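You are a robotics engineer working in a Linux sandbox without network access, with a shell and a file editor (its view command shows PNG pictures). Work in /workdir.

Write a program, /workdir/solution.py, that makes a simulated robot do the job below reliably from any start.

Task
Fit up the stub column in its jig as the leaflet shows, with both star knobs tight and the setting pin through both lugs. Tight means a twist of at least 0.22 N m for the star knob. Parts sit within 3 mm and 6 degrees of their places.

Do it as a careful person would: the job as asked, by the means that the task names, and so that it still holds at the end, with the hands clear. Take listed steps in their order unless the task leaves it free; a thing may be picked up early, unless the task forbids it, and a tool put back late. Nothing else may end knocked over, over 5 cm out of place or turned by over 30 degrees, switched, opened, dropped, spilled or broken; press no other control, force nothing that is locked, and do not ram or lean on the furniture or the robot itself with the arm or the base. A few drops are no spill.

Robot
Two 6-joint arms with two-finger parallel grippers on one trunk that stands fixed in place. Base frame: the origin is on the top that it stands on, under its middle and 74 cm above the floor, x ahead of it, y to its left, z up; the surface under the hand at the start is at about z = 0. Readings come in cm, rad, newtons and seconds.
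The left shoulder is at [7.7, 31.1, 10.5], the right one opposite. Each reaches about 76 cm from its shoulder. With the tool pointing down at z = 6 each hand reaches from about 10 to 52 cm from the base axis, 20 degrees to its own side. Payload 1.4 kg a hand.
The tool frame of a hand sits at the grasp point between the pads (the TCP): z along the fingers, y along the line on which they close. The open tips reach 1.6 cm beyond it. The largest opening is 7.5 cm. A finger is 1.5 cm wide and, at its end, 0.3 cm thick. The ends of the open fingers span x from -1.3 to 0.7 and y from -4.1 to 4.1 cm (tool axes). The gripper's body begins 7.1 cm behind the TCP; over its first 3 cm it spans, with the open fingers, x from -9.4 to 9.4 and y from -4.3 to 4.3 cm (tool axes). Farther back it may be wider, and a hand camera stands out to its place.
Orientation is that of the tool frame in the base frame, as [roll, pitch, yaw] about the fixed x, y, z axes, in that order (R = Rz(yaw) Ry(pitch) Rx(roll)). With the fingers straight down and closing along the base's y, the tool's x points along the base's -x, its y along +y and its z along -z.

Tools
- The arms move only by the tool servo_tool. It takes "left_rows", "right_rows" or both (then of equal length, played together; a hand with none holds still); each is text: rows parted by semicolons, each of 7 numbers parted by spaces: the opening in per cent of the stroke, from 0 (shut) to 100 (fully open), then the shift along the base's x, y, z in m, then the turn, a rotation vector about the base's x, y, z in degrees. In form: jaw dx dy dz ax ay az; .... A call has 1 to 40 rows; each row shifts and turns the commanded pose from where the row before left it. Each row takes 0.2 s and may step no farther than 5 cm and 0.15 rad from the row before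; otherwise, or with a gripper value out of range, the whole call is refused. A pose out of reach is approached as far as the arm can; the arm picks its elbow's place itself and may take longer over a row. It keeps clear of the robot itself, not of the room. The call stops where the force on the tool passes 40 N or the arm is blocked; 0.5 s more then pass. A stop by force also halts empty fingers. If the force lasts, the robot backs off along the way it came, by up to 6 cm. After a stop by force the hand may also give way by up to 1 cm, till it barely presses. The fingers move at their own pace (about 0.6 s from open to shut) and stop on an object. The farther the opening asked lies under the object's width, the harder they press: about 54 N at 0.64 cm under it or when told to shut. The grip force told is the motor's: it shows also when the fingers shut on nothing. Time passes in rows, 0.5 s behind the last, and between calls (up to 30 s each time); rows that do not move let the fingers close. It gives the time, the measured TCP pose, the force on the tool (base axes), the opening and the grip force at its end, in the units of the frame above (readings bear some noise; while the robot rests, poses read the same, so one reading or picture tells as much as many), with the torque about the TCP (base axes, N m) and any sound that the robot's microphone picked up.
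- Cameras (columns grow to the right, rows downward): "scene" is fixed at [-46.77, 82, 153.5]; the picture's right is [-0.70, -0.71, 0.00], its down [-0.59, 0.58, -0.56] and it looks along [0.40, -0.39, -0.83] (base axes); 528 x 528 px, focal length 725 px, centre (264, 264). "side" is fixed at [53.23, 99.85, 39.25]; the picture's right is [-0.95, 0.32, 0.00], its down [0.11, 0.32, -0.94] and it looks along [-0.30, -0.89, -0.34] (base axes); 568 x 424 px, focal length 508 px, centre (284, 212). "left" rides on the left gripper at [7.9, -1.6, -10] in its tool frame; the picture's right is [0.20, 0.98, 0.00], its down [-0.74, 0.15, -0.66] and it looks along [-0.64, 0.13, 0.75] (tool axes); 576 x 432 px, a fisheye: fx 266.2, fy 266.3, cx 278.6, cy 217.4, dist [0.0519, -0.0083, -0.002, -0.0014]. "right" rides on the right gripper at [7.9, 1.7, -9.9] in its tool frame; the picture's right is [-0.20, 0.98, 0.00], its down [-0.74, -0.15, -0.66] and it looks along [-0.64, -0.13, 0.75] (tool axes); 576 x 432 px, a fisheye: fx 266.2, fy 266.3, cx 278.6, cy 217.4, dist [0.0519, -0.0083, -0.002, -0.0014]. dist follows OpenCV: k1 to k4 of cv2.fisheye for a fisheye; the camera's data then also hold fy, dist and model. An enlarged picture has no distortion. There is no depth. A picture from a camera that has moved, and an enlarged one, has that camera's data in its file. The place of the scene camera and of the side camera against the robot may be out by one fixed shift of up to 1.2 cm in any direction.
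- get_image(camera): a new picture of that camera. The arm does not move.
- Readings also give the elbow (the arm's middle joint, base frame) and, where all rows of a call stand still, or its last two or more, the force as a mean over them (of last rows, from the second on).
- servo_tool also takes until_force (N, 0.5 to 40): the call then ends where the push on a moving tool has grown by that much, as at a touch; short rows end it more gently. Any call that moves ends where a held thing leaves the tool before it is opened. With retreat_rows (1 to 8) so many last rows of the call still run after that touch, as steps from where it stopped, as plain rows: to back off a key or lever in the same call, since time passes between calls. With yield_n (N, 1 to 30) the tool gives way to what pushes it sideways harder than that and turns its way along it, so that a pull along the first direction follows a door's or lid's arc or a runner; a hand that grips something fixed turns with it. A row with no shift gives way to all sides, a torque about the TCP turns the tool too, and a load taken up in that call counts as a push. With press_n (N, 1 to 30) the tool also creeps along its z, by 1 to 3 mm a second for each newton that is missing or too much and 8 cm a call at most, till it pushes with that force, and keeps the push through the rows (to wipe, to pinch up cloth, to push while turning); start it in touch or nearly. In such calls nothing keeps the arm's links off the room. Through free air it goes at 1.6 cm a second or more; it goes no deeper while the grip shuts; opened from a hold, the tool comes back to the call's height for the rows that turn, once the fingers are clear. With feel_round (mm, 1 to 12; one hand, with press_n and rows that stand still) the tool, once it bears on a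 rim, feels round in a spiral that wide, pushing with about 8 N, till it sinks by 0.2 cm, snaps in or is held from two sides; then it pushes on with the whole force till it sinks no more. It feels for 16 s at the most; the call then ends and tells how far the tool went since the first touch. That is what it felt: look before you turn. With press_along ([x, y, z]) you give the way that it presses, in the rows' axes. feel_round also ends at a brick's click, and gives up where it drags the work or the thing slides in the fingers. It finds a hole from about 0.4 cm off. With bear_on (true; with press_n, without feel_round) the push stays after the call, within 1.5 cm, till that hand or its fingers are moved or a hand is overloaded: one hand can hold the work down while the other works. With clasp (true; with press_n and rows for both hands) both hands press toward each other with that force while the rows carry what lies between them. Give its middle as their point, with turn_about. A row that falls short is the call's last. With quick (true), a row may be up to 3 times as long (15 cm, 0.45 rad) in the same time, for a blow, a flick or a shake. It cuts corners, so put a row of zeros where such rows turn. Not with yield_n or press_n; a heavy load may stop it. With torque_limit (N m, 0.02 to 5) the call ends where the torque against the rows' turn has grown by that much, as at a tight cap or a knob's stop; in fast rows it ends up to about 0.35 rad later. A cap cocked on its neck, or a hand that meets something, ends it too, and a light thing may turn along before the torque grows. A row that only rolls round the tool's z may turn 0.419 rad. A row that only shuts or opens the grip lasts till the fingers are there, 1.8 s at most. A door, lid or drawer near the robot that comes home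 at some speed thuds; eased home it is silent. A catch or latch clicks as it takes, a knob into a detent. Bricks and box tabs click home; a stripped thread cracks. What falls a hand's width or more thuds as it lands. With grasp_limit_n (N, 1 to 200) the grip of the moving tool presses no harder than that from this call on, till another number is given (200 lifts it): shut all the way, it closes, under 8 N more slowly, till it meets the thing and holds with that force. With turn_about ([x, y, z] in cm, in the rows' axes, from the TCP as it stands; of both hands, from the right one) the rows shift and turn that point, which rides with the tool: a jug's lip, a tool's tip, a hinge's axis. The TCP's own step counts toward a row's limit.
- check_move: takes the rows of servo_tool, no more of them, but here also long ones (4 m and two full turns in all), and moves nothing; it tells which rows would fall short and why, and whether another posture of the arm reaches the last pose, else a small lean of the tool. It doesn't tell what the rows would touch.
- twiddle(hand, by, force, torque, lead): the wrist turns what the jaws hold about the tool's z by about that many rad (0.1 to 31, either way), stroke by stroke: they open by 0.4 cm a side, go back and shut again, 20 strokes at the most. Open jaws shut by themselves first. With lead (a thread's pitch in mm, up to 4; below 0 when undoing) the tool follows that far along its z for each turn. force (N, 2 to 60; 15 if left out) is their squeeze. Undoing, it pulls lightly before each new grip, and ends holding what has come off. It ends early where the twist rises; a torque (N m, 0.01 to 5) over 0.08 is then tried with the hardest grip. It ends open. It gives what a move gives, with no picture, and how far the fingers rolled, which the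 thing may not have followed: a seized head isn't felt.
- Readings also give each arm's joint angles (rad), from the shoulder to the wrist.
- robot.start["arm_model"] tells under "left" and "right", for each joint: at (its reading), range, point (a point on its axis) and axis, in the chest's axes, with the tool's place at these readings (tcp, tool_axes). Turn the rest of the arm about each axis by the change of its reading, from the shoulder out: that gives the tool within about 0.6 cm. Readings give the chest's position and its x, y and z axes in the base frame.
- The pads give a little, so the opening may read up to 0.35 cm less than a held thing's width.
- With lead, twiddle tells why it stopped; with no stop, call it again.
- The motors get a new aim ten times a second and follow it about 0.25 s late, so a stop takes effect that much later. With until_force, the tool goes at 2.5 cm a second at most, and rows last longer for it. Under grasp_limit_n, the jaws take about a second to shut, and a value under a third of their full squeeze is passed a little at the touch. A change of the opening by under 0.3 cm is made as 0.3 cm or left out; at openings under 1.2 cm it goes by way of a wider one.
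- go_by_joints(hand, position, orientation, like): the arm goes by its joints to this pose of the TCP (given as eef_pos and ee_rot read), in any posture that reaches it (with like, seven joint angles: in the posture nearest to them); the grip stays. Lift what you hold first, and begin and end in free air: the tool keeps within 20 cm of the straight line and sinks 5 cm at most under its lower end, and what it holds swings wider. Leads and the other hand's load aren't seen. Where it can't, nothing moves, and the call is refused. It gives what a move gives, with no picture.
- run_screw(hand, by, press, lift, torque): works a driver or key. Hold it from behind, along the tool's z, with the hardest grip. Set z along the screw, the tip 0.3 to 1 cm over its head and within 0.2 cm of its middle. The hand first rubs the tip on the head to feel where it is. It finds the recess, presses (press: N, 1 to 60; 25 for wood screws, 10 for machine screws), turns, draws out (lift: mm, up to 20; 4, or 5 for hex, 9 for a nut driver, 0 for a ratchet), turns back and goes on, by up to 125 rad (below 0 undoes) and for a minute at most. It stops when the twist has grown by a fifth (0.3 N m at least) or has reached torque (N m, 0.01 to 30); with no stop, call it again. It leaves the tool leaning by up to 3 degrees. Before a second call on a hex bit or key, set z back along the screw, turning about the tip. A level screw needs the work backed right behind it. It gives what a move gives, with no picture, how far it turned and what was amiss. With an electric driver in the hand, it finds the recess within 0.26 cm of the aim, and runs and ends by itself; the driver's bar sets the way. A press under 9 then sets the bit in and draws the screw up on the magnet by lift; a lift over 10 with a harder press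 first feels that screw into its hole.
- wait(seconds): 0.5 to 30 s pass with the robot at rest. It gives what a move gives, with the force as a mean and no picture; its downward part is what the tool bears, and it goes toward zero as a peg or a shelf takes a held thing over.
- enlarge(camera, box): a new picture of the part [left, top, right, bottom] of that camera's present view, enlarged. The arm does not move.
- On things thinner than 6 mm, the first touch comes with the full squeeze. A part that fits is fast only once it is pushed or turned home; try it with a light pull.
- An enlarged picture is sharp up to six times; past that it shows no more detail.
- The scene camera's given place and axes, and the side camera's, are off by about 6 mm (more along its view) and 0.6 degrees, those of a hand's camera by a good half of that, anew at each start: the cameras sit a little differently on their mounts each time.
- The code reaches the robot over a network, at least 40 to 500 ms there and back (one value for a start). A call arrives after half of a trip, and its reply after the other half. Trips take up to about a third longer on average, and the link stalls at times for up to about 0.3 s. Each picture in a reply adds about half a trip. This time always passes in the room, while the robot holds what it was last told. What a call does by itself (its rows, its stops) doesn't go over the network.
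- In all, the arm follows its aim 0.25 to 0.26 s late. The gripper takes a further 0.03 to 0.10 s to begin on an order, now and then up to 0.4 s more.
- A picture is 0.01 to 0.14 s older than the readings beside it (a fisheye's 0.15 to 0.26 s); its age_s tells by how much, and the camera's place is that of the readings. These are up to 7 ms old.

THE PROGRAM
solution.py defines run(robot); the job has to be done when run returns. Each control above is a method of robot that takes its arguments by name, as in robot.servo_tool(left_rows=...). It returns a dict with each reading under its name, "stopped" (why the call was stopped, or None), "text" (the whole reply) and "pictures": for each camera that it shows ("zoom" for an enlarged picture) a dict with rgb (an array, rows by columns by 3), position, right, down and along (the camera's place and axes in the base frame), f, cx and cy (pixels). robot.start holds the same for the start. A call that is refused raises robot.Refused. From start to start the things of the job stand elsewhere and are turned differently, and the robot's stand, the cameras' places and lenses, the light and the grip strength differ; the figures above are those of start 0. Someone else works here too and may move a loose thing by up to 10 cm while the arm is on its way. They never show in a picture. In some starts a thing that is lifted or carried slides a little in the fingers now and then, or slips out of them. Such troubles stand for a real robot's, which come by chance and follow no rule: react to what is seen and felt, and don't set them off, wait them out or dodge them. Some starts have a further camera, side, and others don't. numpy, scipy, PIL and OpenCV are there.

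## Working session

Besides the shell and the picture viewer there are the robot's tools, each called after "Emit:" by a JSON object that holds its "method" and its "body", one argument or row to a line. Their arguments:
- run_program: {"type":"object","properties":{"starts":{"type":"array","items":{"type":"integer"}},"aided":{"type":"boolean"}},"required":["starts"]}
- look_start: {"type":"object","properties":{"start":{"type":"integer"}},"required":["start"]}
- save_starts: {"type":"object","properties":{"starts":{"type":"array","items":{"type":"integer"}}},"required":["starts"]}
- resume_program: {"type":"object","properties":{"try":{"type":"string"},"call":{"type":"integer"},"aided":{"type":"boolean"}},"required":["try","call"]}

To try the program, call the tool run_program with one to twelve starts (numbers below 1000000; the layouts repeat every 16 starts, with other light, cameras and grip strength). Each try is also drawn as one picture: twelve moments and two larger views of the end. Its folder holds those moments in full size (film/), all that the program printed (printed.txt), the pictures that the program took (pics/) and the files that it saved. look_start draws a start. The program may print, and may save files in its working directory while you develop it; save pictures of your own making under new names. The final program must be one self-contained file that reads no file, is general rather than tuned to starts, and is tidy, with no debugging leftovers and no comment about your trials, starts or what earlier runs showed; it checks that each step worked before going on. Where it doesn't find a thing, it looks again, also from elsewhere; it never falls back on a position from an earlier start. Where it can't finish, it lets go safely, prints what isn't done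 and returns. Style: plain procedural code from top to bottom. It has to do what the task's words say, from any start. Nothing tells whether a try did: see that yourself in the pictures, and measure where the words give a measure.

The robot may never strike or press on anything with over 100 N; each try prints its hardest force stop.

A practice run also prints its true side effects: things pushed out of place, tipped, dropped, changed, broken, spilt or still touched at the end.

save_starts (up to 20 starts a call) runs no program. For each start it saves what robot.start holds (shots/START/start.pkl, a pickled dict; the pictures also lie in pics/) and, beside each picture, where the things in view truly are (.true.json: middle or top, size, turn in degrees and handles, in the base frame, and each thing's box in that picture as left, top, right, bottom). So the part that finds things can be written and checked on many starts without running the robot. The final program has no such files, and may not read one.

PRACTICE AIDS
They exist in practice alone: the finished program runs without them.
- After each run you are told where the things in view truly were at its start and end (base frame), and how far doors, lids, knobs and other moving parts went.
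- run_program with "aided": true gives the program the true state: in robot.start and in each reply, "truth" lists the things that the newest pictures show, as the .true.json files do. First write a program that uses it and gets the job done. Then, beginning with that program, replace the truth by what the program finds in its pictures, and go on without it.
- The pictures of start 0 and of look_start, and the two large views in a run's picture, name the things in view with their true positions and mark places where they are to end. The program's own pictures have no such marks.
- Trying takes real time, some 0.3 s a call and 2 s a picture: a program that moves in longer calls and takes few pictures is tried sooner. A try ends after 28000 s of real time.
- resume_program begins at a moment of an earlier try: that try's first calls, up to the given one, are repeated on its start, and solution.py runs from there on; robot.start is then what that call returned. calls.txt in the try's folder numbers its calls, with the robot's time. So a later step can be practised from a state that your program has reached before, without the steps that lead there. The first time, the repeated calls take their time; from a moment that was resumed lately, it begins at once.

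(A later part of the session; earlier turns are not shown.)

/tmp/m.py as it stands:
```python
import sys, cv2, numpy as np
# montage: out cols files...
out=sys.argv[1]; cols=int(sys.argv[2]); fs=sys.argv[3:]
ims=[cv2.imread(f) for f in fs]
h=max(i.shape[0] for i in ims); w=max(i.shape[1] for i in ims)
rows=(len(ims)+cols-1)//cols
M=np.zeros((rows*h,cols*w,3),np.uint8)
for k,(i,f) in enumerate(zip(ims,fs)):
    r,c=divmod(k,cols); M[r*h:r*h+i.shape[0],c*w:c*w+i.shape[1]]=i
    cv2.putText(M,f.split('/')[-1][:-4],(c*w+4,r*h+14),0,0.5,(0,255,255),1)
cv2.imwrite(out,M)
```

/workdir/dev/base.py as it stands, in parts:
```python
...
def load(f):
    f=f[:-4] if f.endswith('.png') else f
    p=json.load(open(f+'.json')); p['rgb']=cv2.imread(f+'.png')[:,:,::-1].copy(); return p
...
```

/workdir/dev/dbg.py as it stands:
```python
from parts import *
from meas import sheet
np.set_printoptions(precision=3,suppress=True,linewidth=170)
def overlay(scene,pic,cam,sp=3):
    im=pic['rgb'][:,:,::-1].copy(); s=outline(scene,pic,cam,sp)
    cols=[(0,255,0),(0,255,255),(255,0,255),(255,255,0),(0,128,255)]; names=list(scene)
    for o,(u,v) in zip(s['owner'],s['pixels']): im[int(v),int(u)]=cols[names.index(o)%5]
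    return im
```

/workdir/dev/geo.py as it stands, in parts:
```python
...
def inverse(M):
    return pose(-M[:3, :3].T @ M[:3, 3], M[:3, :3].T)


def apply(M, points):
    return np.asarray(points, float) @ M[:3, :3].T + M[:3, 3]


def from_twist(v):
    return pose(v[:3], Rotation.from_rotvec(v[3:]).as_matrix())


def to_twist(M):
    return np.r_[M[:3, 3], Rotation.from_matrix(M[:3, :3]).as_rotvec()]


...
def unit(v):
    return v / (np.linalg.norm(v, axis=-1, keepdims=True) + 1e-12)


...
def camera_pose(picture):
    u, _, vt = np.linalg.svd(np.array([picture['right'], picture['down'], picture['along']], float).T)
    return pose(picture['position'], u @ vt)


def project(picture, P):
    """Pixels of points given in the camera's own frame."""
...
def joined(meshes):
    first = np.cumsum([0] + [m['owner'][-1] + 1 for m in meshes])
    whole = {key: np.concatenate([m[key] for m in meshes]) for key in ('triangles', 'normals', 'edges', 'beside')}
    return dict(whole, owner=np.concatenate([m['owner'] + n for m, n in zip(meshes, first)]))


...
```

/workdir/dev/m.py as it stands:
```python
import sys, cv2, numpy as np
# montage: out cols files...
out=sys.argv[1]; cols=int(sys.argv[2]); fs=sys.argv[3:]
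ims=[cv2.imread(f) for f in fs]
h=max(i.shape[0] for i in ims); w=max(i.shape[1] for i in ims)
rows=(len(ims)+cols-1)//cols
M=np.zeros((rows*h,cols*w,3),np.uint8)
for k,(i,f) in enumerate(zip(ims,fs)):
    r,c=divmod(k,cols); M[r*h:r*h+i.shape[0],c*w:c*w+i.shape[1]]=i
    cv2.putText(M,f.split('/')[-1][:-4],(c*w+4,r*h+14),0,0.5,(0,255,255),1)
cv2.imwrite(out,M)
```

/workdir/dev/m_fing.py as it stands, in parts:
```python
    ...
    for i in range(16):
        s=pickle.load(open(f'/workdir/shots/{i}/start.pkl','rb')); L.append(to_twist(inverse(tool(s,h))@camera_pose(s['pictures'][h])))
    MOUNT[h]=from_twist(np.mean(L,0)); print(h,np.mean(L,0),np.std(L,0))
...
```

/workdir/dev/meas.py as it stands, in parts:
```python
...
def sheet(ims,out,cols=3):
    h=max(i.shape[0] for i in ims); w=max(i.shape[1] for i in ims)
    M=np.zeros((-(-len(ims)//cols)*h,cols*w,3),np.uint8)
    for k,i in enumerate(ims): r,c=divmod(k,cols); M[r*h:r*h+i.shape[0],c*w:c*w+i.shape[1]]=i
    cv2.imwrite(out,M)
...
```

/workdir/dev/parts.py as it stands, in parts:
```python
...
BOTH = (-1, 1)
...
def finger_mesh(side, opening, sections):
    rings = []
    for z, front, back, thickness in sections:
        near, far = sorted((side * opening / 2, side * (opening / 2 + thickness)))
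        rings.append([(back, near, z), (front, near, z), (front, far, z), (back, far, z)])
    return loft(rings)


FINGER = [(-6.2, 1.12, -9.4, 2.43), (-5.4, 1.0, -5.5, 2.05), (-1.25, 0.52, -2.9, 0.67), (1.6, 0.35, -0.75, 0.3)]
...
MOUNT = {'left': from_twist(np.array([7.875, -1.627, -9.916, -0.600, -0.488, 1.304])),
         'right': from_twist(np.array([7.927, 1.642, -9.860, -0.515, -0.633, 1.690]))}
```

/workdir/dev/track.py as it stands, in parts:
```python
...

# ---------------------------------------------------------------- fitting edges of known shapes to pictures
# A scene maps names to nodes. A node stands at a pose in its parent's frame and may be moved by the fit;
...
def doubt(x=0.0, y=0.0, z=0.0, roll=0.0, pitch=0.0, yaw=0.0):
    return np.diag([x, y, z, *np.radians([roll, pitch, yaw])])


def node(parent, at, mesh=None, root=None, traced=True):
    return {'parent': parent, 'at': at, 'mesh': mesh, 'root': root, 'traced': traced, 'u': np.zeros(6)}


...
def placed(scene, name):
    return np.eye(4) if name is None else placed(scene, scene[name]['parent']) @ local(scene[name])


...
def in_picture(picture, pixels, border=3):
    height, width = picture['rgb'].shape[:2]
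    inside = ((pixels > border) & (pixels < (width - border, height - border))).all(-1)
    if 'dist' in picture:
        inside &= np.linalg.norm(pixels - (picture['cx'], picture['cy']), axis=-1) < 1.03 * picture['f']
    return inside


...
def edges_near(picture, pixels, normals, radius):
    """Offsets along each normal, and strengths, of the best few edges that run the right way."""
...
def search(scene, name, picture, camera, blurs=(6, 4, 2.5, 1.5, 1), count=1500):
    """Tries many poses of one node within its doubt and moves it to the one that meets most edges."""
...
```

View /workdir/start0/pics/000_scene.png

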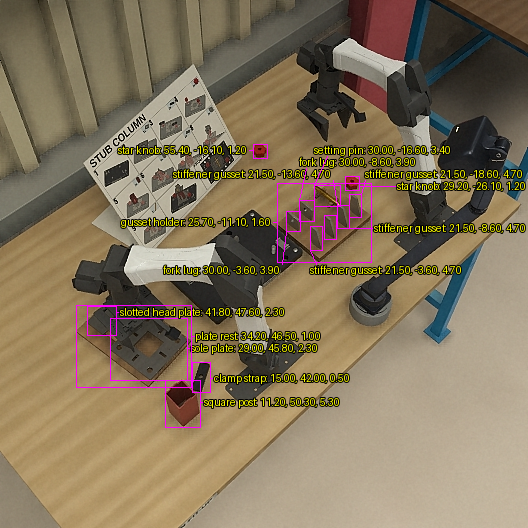

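```bash
cd /workdir; ls runs/002_start8/pics runs/003_start8/pics runs/004_start8/pics | grep png | tr '\n' ' '; python3 - <<'E'
import json,glob,pickle,numpy as np
for i in range(16):
    th={}
    for f in glob.glob(f'shots/{i}/pics/*.true.json'):
        for t in json.load(open(f))['things']:
            th[(t['name'],tuple(t['centre']))]=t
    s=[]
    for (n,c),t in sorted(th.items()):
        if n in('clamp strap','star knob','square post','plate rest','gusset holder'): s.append(f"{n.split()[1][:4]} {c[0]:.0f},{c[1]:.0f},{t['yaw']:.0f}")
    print(i,' | '.join(s))
E
```

```text
000_left.png 000_right.png 000_scene.png 000_side.png 001_zoom.png 002_zoom.png 003_zoom.png 004_zoom.png 005_zoom.png 006_zoom.png 007_zoom.png 008_zoom.png 009_zoom.png 010_zoom.png 011_zoom.png 012_zoom.png 013_zoom.png 014_zoom.png 015_zoom.png 016_zoom.png 000_left.png 000_right.png 000_scene.png 000_side.png 077_left.png 078_zoom.png 000_left.png 000_right.png 000_scene.png 000_side.png 004_left.png 005_zoom.png 006_zoom.png 007_zoom.png 012_left.png 013_zoom.png 014_zoom.png 015_zoom.png 018_left.png 019_zoom.png 020_zoom.png 021_zoom.png 023_left.png 024_zoom.png 025_zoom.png 027_zoom.png 031_left.png 032_zoom.png 034_zoom.png 036_left.png 037_zoom.png 038_zoom.png 041_left.png 042_zoom.png 043_zoom.png 045_left.png 046_zoom.png 047_zoom.png 052_left.png 053_zoom.png 056_left.png 057_zoom.png 062_left.png 063_zoom.png 065_left.png 066_zoom.png 069_left.png 070_zoom.png 076_right.png 077_zoom.png 078_zoom.png 079_zoom.png 080_zoom.png 083_right.png 084_zoom.png 085_zoom.png 086_zoom.png 087_zoom.png 090_right.png 091_zoom.png 092_zoom.png 093_zoom.png 094_zoom.png 097_right.png 098_zoom.png 099_zoom.png 100_zoom.png 101_zoom.png 104_right.png 105_zoom.png 106_zoom.png 107_zoom.png 108_zoom.png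 113_right.png 114_zoom.png 116_right.png 117_zoom.png 0 stra 15,42,122 | stra 55,45,66 | hold 26,-11,-90 | rest 34,46,-82 | post 11,50,179 | knob 29,-26,-121 | knob 55,-16,-68
1 stra 16,9,-14 | stra 18,36,-118 | hold 30,-29,-80 | rest 35,24,-89 | post 59,42,-131 | knob 50,-27,109 | knob 52,-37,91
2 stra 8,50,149 | stra 45,77,-50 | rest 38,51,-95 | post 18,61,-122 | knob 49,17,-28 | knob 59,-4,134
3 stra 21,64,6 | stra 49,36,29 | rest 40,53,-90 | post 47,73,-36 | knob 38,7,161 | knob 50,5,136
4 stra 12,48,-131 | stra 50,47,-68 | hold 35,-25,-82 | rest 30,30,-85 | post 29,44,-44 | knob 21,-23,69 | knob 41,4,-150
5 stra 47,37,76 | stra 55,46,70 | hold 34,-17,-91 | rest 23,42,-85 | post 45,21,-70 | knob 20,-15,-88 | knob 46,-11,132
6 stra 13,15,-102 | stra 36,56,86 | hold 23,-26,-68 | rest 39,30,-88 | post 44,48,-53 | knob 46,-15,-12 | knob 47,4,120
7 stra 14,35,-77 | stra 21,50,-145 | hold 25,-25,-75 | rest 38,33,-70 | post 51,50,-132 | knob 15,-5,-131 | knob 44,8,17
8 stra 23,62,-65 | stra 44,56,30 | hold 27,-14,-105 | rest 38,40,-93 | post 14,48,-38 | knob 47,5,-92 | knob 55,-23,-156
9 stra 11,50,-157 | stra 30,60,87 | hold 27,-15,-106 | rest 39,42,-82 | post 40,64,-56 | knob 18,3,118 | knob 51,-19,-126
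10 stra 28,54,-100 | stra 42,59,-51 | hold 35,-23,-60 | rest 29,34,-113 | post 48,30,12 | knob 10,4,174 | knob 17,-26,119
11 stra 9,58,9 | stra 12,50,79 | rest 36,50,-88 | post 58,59,50 | knob 40,-9,56 | knob 48,20,-158
12 stra 16,19,129 | stra 23,46,76 | hold 29,-31,-90 | rest 37,21,-85 | post 38,44,-4 | knob 15,-3,-141 | knob 42,-52,39
13 stra 47,58,51 | stra 69,52,57 | hold 26,-6,-126 | rest 55,42,-129 | post 82,40,68 | knob 34,-26,91 | knob 50,1,117
14 stra 8,52,-23 | stra 33,60,2 | hold 34,-17,-77 | rest 29,42,-100 | post 55,54,-72 | knob 49,11,-117 | knob 57,-13,175
15 stra 11,48,-112 | stra 33,65,-115 | hold 38,-16,-120 | rest 32,40,-90 | post 57,53,-98 | knob 19,-15,102 | knob 45,12,75
```

```bash
cd /workdir; P=runs/004_start8/pics; python3 dev/m.py /tmp/m1.png 3 $P/004_left.png $P/031_left.png $P/052_left.png $P/076_right.png $P/097_right.png $P/113_right.png;  python3 dev/m.py /tmp/m2.png 3 $P/114_zoom.png $P/117_zoom.png $P/037_zoom.png $P/042_zoom.png $P/085_zoom.png $P/100_zoom.png
```

```text
(no output)
```

View /tmp/m1.png

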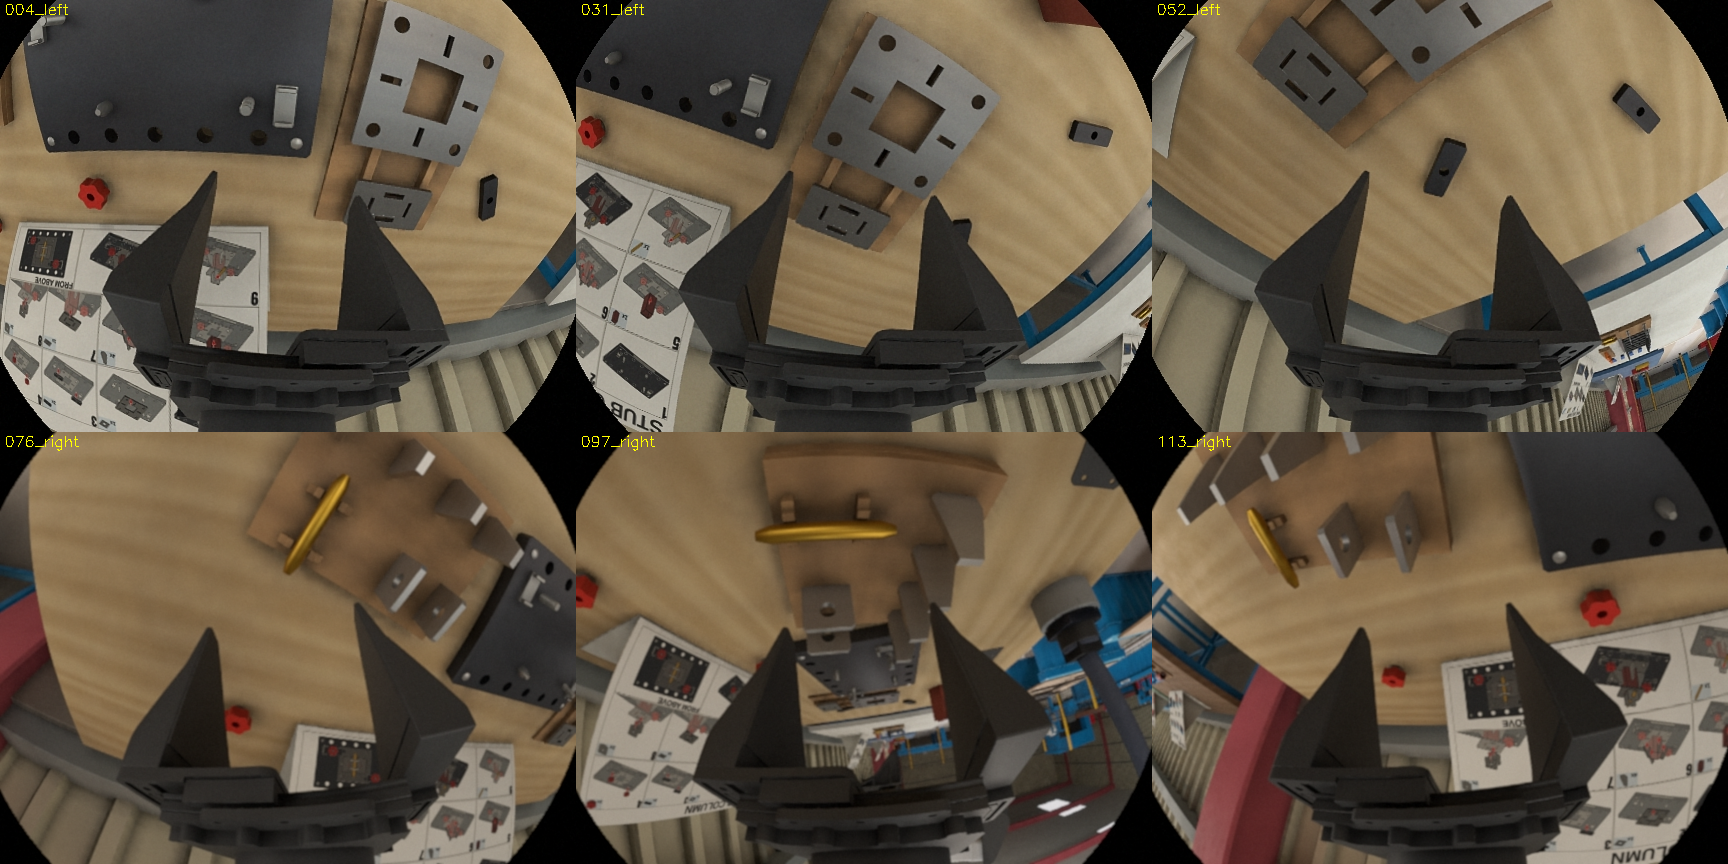

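View /tmp/m2.png

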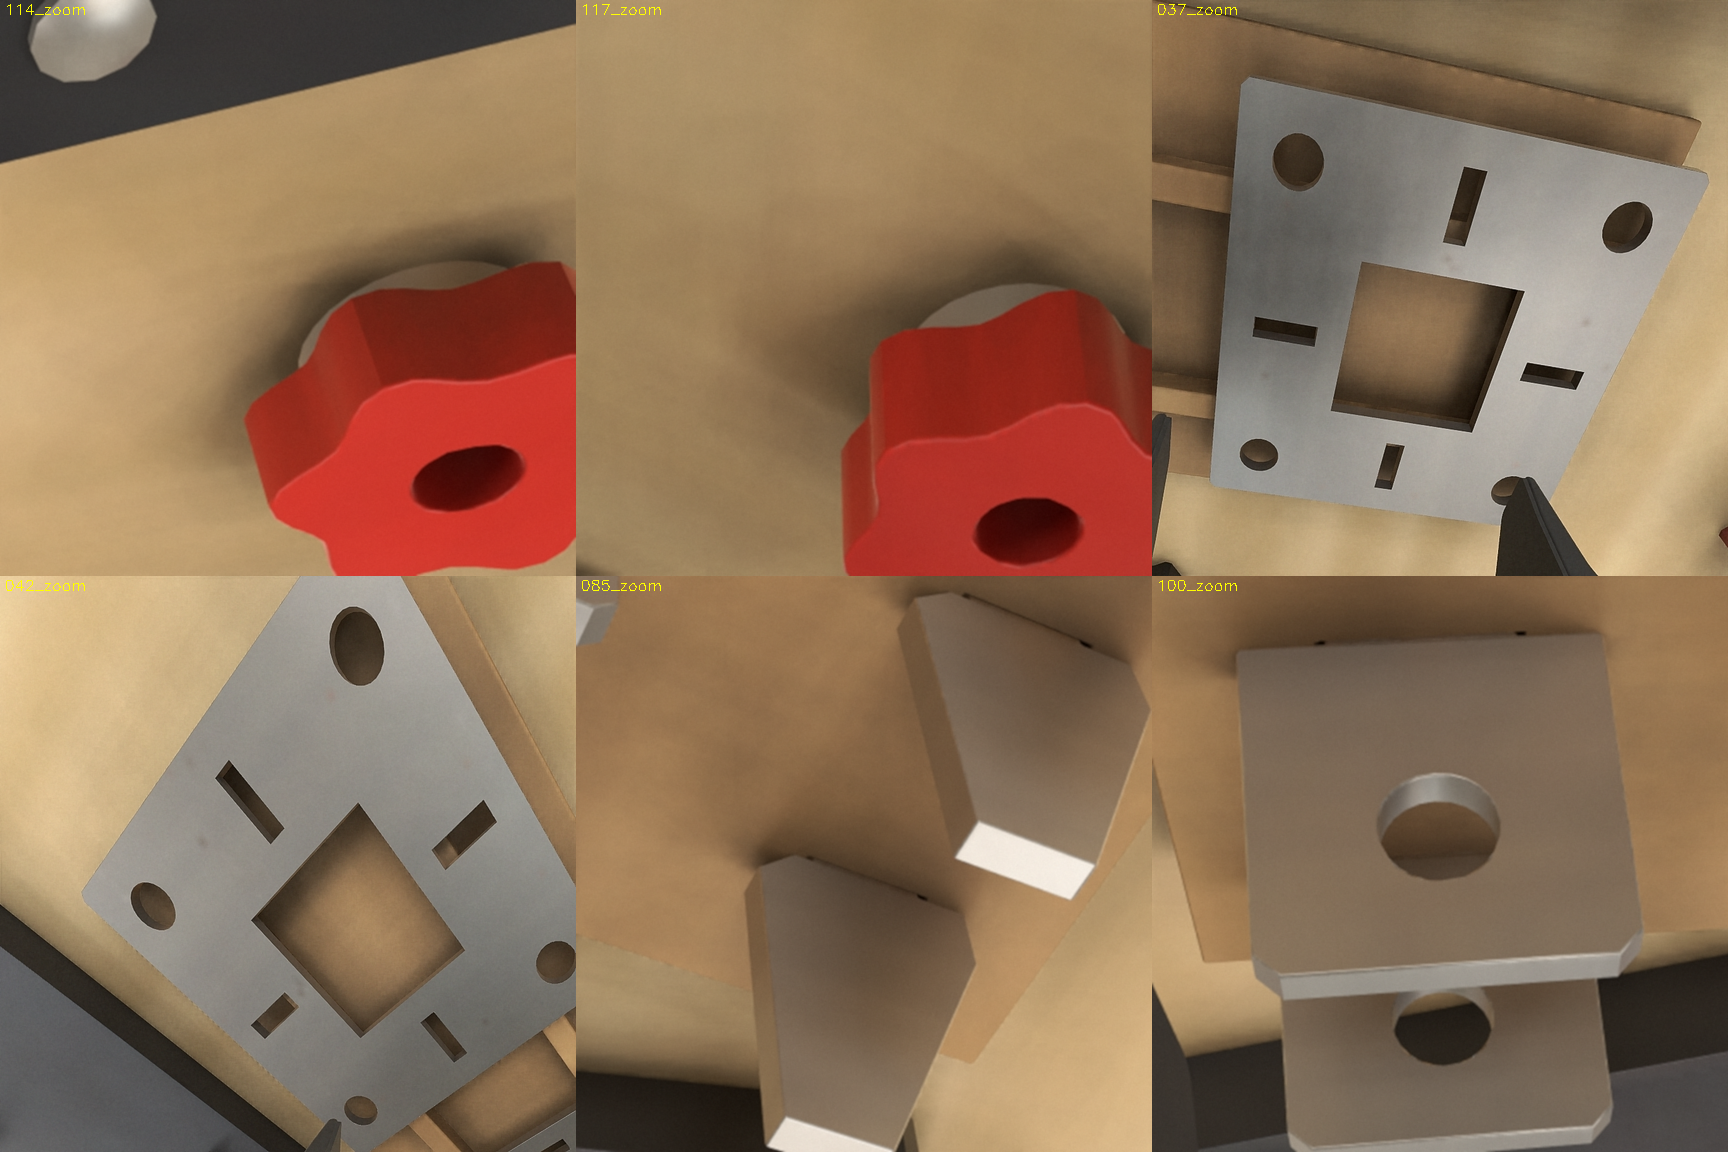

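```bash
cd /workdir; python3 - <<'E'
import cv2,numpy as np,pickle
ims=[]
for i in range(16):
    s=pickle.load(open(f'shots/{i}/start.pkl','rb'))
    im=s['pictures']['scene']['rgb'][:,:,::-1]; h,w=im.shape[:2]; k=min(440/w,330/h); im=cv2.resize(im,None,fx=k,fy=k,interpolation=cv2.INTER_AREA)
    o=np.zeros((330,440,3),np.uint8); o[:im.shape[0],:im.shape[1]]=im; cv2.putText(o,str(i),(3,18),0,.6,(0,255,255),2); ims.append(o)
    print(i,s['left_eef_pos'],s['right_eef_pos'],np.round(s['left_ee_rot'],1),np.round(s['right_ee_rot'],1))
cv2.imwrite('/tmp/m1.png',np.vstack([np.hstack(ims[k:k+4]) for k in range(0,16,4)]))
E
```

```text
0 [26.87, 46.83, 10.89] [39.71, -29.69, 11.87] [ 3.1  0.  -3.1] [ 3.1 -0.   3.1]
1 [39.82, 29.64, 10.05] [39.62, -29.72, 12.32] [-3.1 -0.   3.1] [ 3.1 -0.   3.1]
2 [39.69, 29.61, 11.17] [39.46, -29.65, 12.07] [-3.1 -0.   3.1] [ 3.1 -0.  -3.1]
3 [39.71, 29.67, 11.63] [39.67, -29.69, 12.43] [-3.1 -0.   3.1] [ 3.1 -0.   3.1]
4 [39.89, 29.63, 10.76] [39.75, -29.69, 11.79] [-3.1 -0.   3.1] [ 3.1 -0.   3.1]
5 [39.66, 29.66, 12.31] [39.8, -29.73, 12.73] [-3.1 -0.   3.1] [ 3.1 -0.   3.1]
6 [39.45, 29.65, 10.93] [39.86, -29.65, 11.72] [-3.1 -0.   3.1] [ 3.1 -0.   3.1]
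7 [39.78, 29.64, 10.96] [39.71, -29.68, 11.79] [-3.1 -0.  -3.1] [ 3.1 -0.   3.1]
8 [39.73, 29.66, 10.19] [39.89, -29.69, 11.66] [-3.1 -0.   3.1] [ 3.1 -0.   3.1]
9 [39.7, 29.66, 11.46] [39.73, -29.69, 11.82] [-3.1 -0.   3.1] [ 3.1 -0.   3.1]
10 [39.65, 29.68, 11.02] [39.73, -29.65, 11.8] [-3.1 -0.  -3.1] [ 3.1 -0.  -3.1]
11 [39.77, 29.78, 10.3] [39.75, -29.7, 11.88] [ 3.1 -0.  -3.1] [ 3.1 -0.   3.1]
12 [39.8, 29.63, 10.95] [39.8, -29.68, 11.78] [-3.1 -0.  -3.1] [ 3.1 -0.   3.1]
13 [39.72, 29.66, 11.62] [39.69, -29.67, 12.38] [-3.1 -0.   3.1] [ 3.1 -0.   3.1]
14 [39.84, 29.69, 11.55] [39.8, -29.71, 11.77] [-3.1 -0.  -3.1] [ 3.1 -0.  -3.1]
15 [39.7, 29.64, 10.22] [39.83, -29.64, 11.79] [-3.1 -0.   3.1] [ 3.1 -0.   3.1]
```

View /tmp/m1.png

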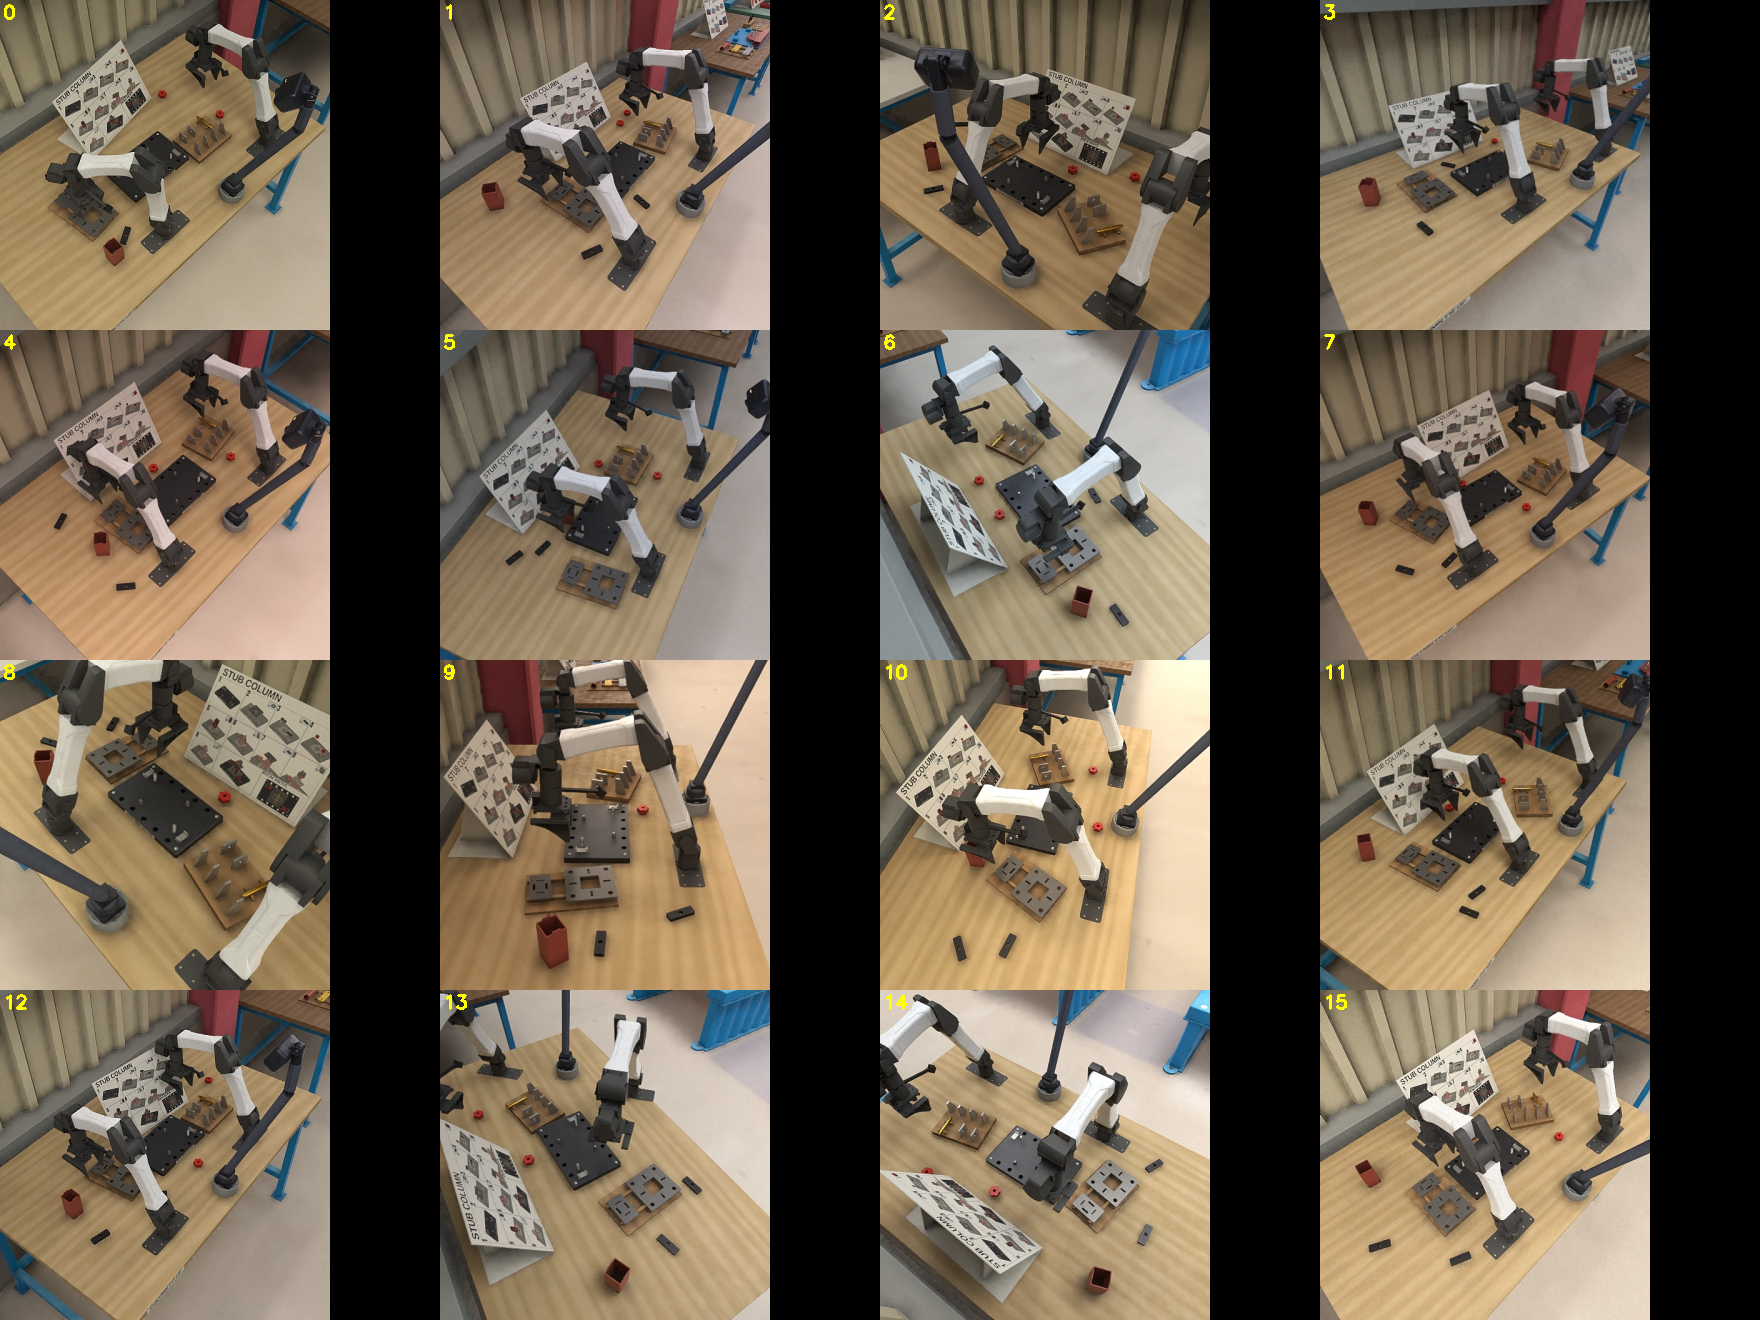

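```bash
cd /workdir/dev; cat > t1.py <<'E'
from dbg import *
import pickle
ims=[]
for st in (8,6,7,10):
    J,truth,LOG=pickle.load(open(f'../runs/007_start{st}/log.pkl','rb'))
    for h in SIDE:
        V=[(w,p,T) for hh,tag,T,w,p in LOG if hh==h and isinstance(tag,str) and tag=='fingers']
        given=inverse(V[0][2])@camera_pose(V[0][1])
        sc={'cam':node(None,given,None,doubt(.3,.3,.3,.3,.3,.3))}
        res=[]
        for w,p,T in V:
            sc={'cam':node(None,given,None,doubt(.3,.3,.3,.3,.3,.3)),'f':node(None,np.eye(4),joined([finger_mesh(s,w,FINGER) for s in BOTH]))}
            search(sc,'cam',p,'cam'); fit(sc,[(p,'cam')],(8,5,3,3))
            M=placed(sc,'cam'); res.append(apply(inverse(M),(0,0,0)))
            print(st,h,w,'tcp in cam',res[-1],'d given',res[-1]-apply(inverse(given),(0,0,0)),'q %.2f'%(sc['f']['matched']/sc['f']['expected']))
            if st in(8,7) and w>3 and len(ims)<6: ims.append(overlay(sc,p,'cam',5))
sheet(ims,'/tmp/m1.png')
E
python3 t1.py
```

```text
8 left 7.49 tcp in cam [ 0.486 -0.539 12.911] d given [ 0.47  -0.062  0.093] q 0.65
8 left 4.1 tcp in cam [ 0.486 -0.462 12.777] d given [ 0.47   0.016 -0.041] q 0.51
8 left 1.12 tcp in cam [ 0.462 -0.345 12.293] d given [ 0.446  0.133 -0.524] q 0.40
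8 right 7.49 tcp in cam [ 0.19  -0.452 12.525] d given [ 0.115 -0.115 -0.244] q 0.58
8 right 4.1 tcp in cam [ 0.184 -0.422 12.432] d given [ 0.109 -0.085 -0.337] q 0.44
8 right 1.12 tcp in cam [ 0.193 -0.463 12.428] d given [ 0.119 -0.125 -0.341] q 0.42
6 left 7.5 tcp in cam [-0.421 -0.904 13.461] d given [-0.435 -0.483  0.949] q 0.60
6 left 4.1 tcp in cam [-0.371 -0.74  12.978] d given [-0.384 -0.319  0.466] q 0.37
6 left 1.1 tcp in cam [-0.407 -0.756 12.458] d given [-0.421 -0.334 -0.054] q 0.37
6 right 7.5 tcp in cam [ 0.141 -0.761 12.427] d given [ 0.225 -0.413 -0.328] q 0.62
6 right 4.1 tcp in cam [ 0.131 -0.719 12.307] d given [ 0.215 -0.372 -0.448] q 0.44
6 right 1.1 tcp in cam [ 0.145 -0.871 12.808] d given [ 0.228 -0.523  0.053] q 0.35
7 left 7.49 tcp in cam [ 0.268 -0.893 13.036] d given [ 0.252 -0.457  0.207] q 0.68
7 left 4.1 tcp in cam [ 0.283 -0.846 12.949] d given [ 0.267 -0.41   0.12 ] q 0.49
7 left 1.09 tcp in cam [ 0.202 -0.714 11.999] d given [ 0.186 -0.278 -0.83 ] q 0.42
7 right 7.49 tcp in cam [ 0.005 -0.771 12.37 ] d given [-0.033 -0.335 -0.339] q 0.68
7 right 4.1 tcp in cam [ 0.005 -0.719 12.264] d given [-0.032 -0.282 -0.445] q 0.49
7 right 1.09 tcp in cam [-0.014 -0.857 12.731] d given [-0.052 -0.421  0.022] q 0.31
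10 left 7.5 tcp in cam [ 0.029 -0.612 12.723] d given [ 0.032 -0.178 -0.112] q 0.64
10 left 4.1 tcp in cam [ 0.03  -0.537 12.544] d given [ 0.032 -0.103 -0.291] q 0.45
10 left 1.1 tcp in cam [ 0.023 -0.624 12.731] d given [ 0.026 -0.19  -0.105] q 0.36
10 right 7.5 tcp in cam [-0.115 -0.53  12.262] d given [-0.166 -0.122 -0.487] q 0.67
10 right 4.1 tcp in cam [-0.124 -0.497 12.191] d given [-0.176 -0.09  -0.558] q 0.53
10 right 1.1 tcp in cam [-0.107 -0.556 12.307] d given [-0.159 -0.149 -0.442] q 0.40
```

View /tmp/m1.png

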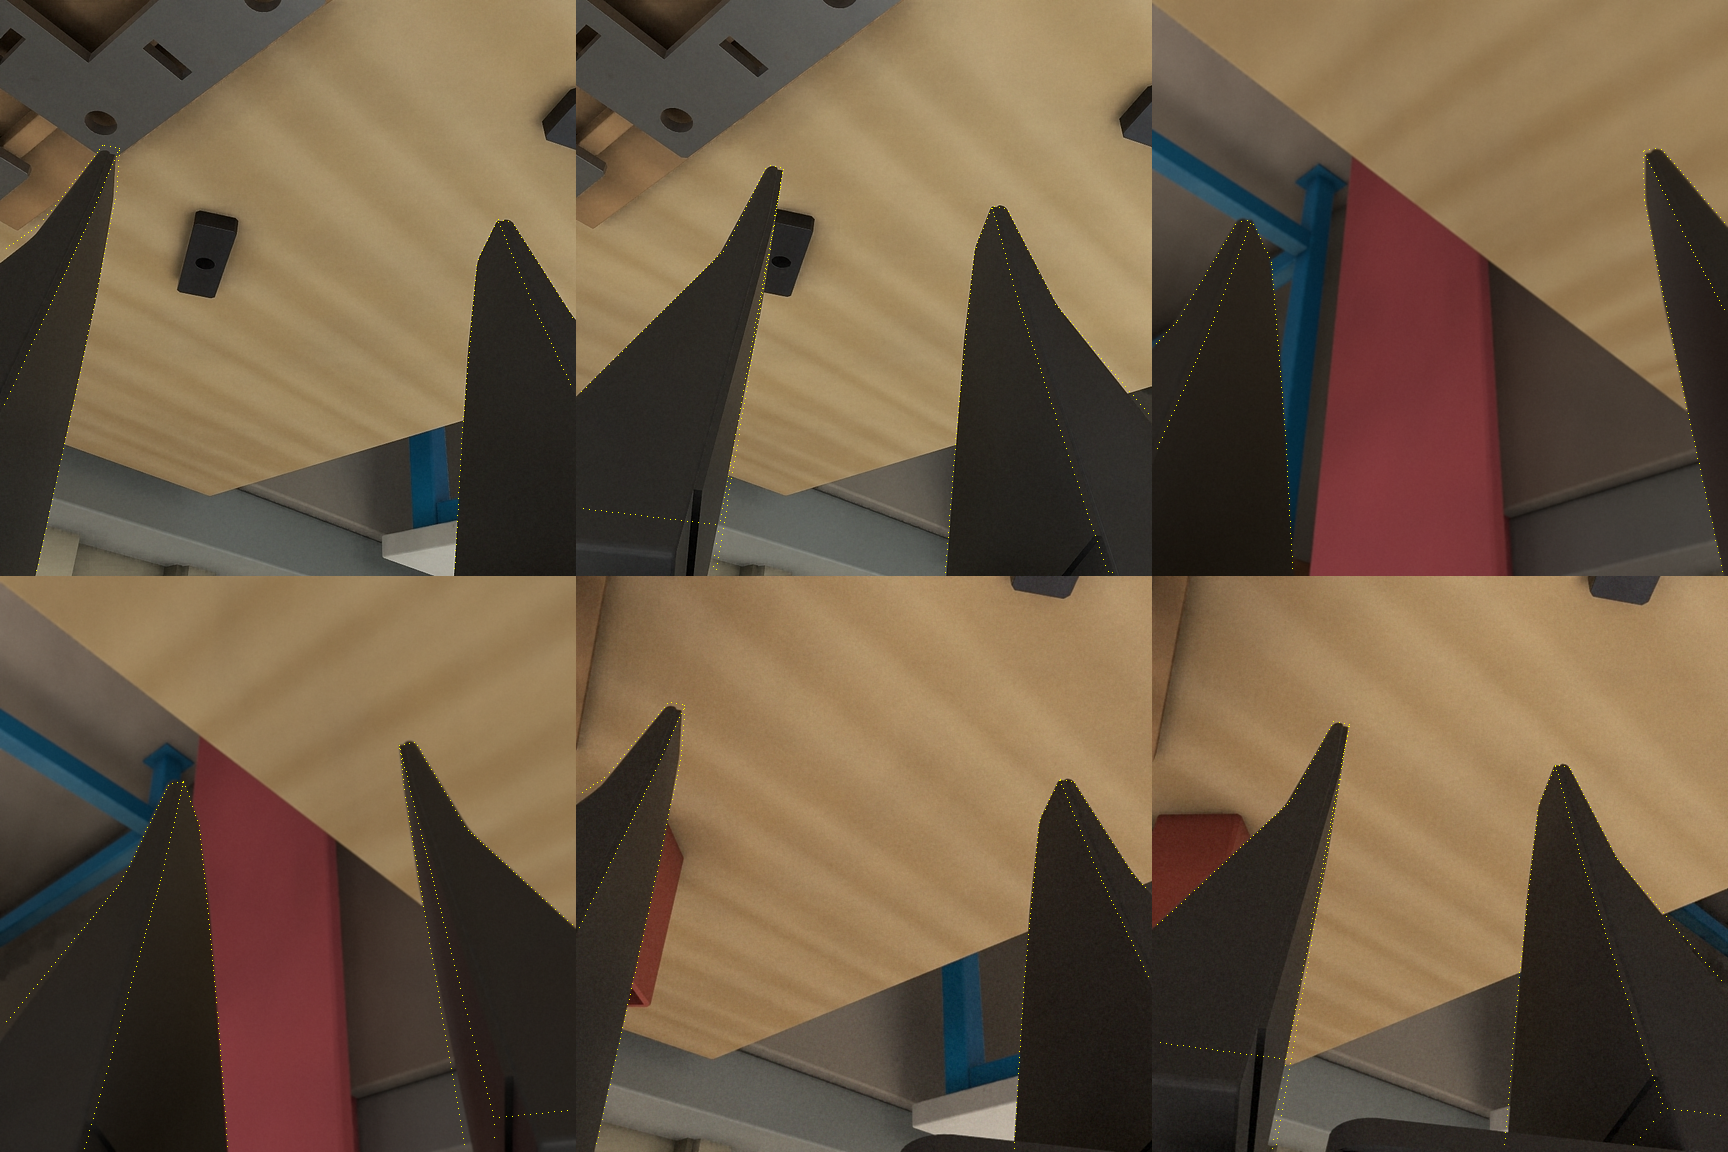

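```bash
cd /workdir/dev; cat > m_fing2.py <<'E'
from dbg import *
import pickle
from scipy.optimize import least_squares
G=[]
for st in (8,6,7,10):
    J,truth,LOG=pickle.load(open(f'../runs/007_start{st}/log.pkl','rb'))
    for h in SIDE:
        V=[(w,p,T) for hh,tag,T,w,p in LOG if hh==h and isinstance(tag,str) and tag=='fingers']
        given=inverse(V[0][2])@camera_pose(V[0][1])
        w,p,T=V[0]
        sc={'cam':node(None,given,None,doubt(.4,.4,.4,.01,.01,.01)),'f':node(None,np.eye(4),joined([finger_mesh(s,w,FINGER) for s in BOTH]))}
        search(sc,'cam',p,'cam'); fit(sc,[(p,'cam')],(8,5,3,3))
        G.append(dict(st=st,h=h,V=V,given=given,M=placed(sc,'cam')))
# polylines: (x, y beyond the inner face, z)
lines={'outer':np.array([(.35,.25,1.55),(.45,.45,.2),(.52,.67,-1.25),(.75,1.35,-3.3),(1,2.05,-5.4)]),
       'back':np.array([(-.75,0,1.6),(-1.8,0,.2),(-2.9,0,-1.25),(-4.2,0,-3.3),(-5.5,0,-5.4)]),
       'front':np.array([(.35,0,1.6),(.45,0,.2),(.52,0,-1.25),(.75,0,-3.3),(1,0,-5.4)])}
keys=list(lines)
def seg(L,name,side,w,s):
    A=L[name]; i=np.minimum(s.astype(int),len(A)-2); P=A[i]+(A[i+1]-A[i])*(s-i)[:,None]; D=A[i+1]-A[i]
    return (P+(0,w/2,0))*(1,side,1),D*(1,side,1)
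def pts_for(L,g,w,M):
    out=[]
    for side in BOTH:
        s=np.arange(.06,3.0,.04); out.append(('outer',side,s))
        if side*M[1,3]<w/2-.3: out.append(('back',side,np.arange(.06,2.6,.04)))
        elif side*M[1,3]>w/2+.3: out.append(('front',side,s))
    return out
def unpack(x):
    L={k:v.copy() for k,v in lines.items()}
    L['outer'][:,0]+=x[0:5]; L['front'][:,0]+=x[0:5]; L['outer'][:,1]+=x[5:10]; L['back'][:,0]+=x[10:15]; L['outer'][2,2]+=x[15]; L['front'][2,2]+=x[15]; L['back'][1:,1]+=x[16:20]; L['front'][1:,1]+=x[16:20]
    return L
n=22; x=np.zeros(n+6*len(G))
for R in (14,14,10,8,6,4,3):
    L=unpack(x); obs=[]
    for k,g in enumerate(G):
        M=g['M']@from_twist(x[n+6*k:n+6*k+6])
        for w,p,T in g['V']:
            if w<2: continue
            for name,side,s in pts_for(L,g,w,M):
                P,D=seg(L,name,side,w,s); uv=project(p,apply(inverse(M),P)); t=unit(project(p,apply(inverse(M),P+.01*D))-uv); nr=np.c_[-t[:,1],t[:,0]]
                ok=in_picture(p,uv,5)
                if ok.sum()<2: continue
                o,st=edges_near(p,uv[ok],nr[ok],R); good=st[:,0]>.7
                obs.append((k,w,p,name,side,s[ok][good],(uv[ok]+nr[ok]*o[:,:1])[good],nr[ok][good]))
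            for side in BOTH:
                P=np.array([(.35,side*(w/2+.12),1.6)]); uv=project(p,apply(inverse(M),P)); nr=np.array([[0,-1.]])
                o,st=edges_near(p,uv,nr,R)
                if st[0,0]>.5: obs.append((k,w,p,'tip',side,None,uv+nr*o[:,:1],nr))
    def res(x):
        L=unpack(x); Ms=[g['M']@from_twist(x[n+6*k:n+6*k+6]) for k,g in enumerate(G)]; Mi=[inverse(M) for M in Ms]; out=[]
        for k,w,p,name,side,s,uv,nr in obs:
            P=np.array([(L['front'][0,0],side*(w/2+.12),1.6)]).repeat(6,0) if name=='tip' else seg(L,name,side,w,s)[0]
            out.append(((project(p,apply(Mi[k],P))-uv)*nr).sum(1))
        for g,M in zip(G,Ms):
            t=to_twist(inverse(g['given'])@M); out+= [t[:3]/.4,t[3:]/.005]
        return np.concatenate(out+[x[:n]*np.r_[30,[3]*15,[10]*4,1,1]])
    s=least_squares(res,x,loss='cauchy',f_scale=max(R/5,.8),max_nfev=8); x=s.x
    print(R,np.median(abs(s.fun)))
L=unpack(x); print(L)
ims=[]
for k,g in enumerate(G):
    M=g['M']@from_twist(x[n+6*k:n+6*k+6]); t=to_twist(inverse(g['given'])@M); t2=to_twist(inverse(MOUNT[g['h']])@M)
    print(g['st'],g['h'],t[:3],np.degrees(t[3:]),'vs mean',t2[:3],np.degrees(t2[3:]))
    for w,p,T in g['V']:
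        im=p['rgb'][:,:,::-1].copy()
        for name,side,s in pts_for(L,g,w,M):
            for u,v in project(p,apply(inverse(M),seg(L,name,side,w,s)[0])):
                if 0<=u<576 and 0<=v<576: im[int(v),int(u)]=(0,255,0)
        if k in(2,5): ims.append(im)
sheet(ims,'/tmp/m1.png')
E
python3 m_fing2.py; python3 c_model.py | sed -n 10,18p
```

```text
14 0.1648296071814206
14 0.13776139643151797
10 0.10157954204003783
8 0.09644789302846823
6 0.08921407075745738
4 0.0826573450657887
3 0.08281969780482595
{'outer': array([[ 0.37 ,  0.291,  1.55 ],
       [ 0.357,  0.538,  0.2  ],
       [ 0.373,  0.76 , -1.093],
       [ 0.418,  1.646, -3.3  ],
       [ 1.   ,  2.05 , -5.4  ]]), 'back': array([[-0.756,  0.   ,  1.6  ],
       [-2.033,  0.005,  0.2  ],
       [-3.344,  0.094, -1.25 ],
       [-5.18 ,  0.216, -3.3  ],
       [-5.5  ,  0.   , -5.4  ]]), 'front': array([[ 0.37 ,  0.   ,  1.6  ],
       [ 0.357,  0.005,  0.2  ],
       [ 0.373,  0.094, -1.093],
       [ 0.418,  0.216, -3.3  ],
       [ 1.   ,  0.   , -5.4  ]])}
8 left [-0.355 -0.103  0.032] [-0.313 -0.555  0.065] vs mean [-0.38  -0.069 -0.026] [-0.287 -0.54  -0.008]
8 right [-0.115  0.061  0.318] [-0.068  0.075 -0.289] vs mean [-0.202  0.03   0.301] [-0.044  0.151 -0.321]
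6 left [ 0.397  0.471 -0.883] [ 0.123  0.14  -0.474] vs mean [ 0.35   0.452 -0.636] [ 0.158  0.244 -0.348]
6 right [-0.172  0.387  0.403] [ 0.058 -0.171  0.401] vs mean [-0.084  0.401  0.403] [ 0.237 -0.173  0.386]
7 left [-0.336  0.346 -0.101] [-0.164  0.323 -0.308] vs mean [-0.343  0.341 -0.171] [-0.122  0.253 -0.289]
7 right [0.055 0.224 0.436] [-0.214 -0.025 -0.507] vs mean [0.022 0.301 0.48 ] [-0.152 -0.031 -0.459]
10 left [-0.072  0.022  0.212] [-0.402  0.145 -0.184] vs mean [-0.075  0.035  0.136] [-0.27   0.14  -0.171]
10 right [0.168 0.087 0.592] [ 0.157  0.049 -0.093] vs mean [0.137 0.118 0.595] [ 0.144 -0.028 -0.122]
grav
8 l rms [0.04 0.03 0.07 0.14 0.06 0.13] off [-0.2 -0.8  0.7  0.3  0.5 -1.2] mnt [-0.4 -0.1 -0.3] k [0.03 0.07 0.12 0.05 0.29]
8 r rms [0.08 0.04 0.11 0.13 0.1  0.22] off [ 0.4 -0.2  0.5  3.6 -2.8  5.2] mnt [-0.1 -0.1 -0. ] k [ 0.02  0.09 -0.03 -0.37 -0.61]
6 l rms [0.28 0.08 0.17 0.11 0.7  0.16] off [ 0.3 -0.8 -5.  -1.5 -0.7  0.2] mnt [ 0.3  0.5 -0.9] k [ 0.08  0.85 -0.68  1.59 -1.72]
6 r rms [0.08 0.06 0.06 0.09 0.17 0.18] off [-0.3 -0.8 -0.3  2.4  0.6  3.9] mnt [-0.2  0.3  0.1] k [0.07 0.21 0.13 0.37 0.3 ]
7 l rms [0.06 0.06 0.08 0.18 0.07 0.17] off [-0.1 -0.5 -0.4  1.8  1.2 -2.5] mnt [-0.2  0.2 -0.4] k [0.05 0.16 0.19 0.43 0.12]
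7 r rms [0.06 0.04 0.09 0.17 0.11 0.18] off [ 0.6 -0.3  0.5  1.8 -1.6  2.7] mnt [0.1 0.2 0.1] k [ 0.05  0.05  0.14  0.28 -0.69]
10 l rms [0.06 0.06 0.1  0.22 0.11 0.18] off [-0.3 -0.  -0.8 -1.3  1.5 -2.6] mnt [ 0.1 -0.1 -0.1] k [0.01 0.12 0.09 0.59 0.2 ]
10 r rms [0.08 0.05 0.08 0.12 0.09 0.15] off [-0.  -0.3 -0.7  0.9  0.1 -2.8] mnt [ 0.1 -0.   0.3] k [ 0.05  0.16  0.11  0.4  -0.67]
```

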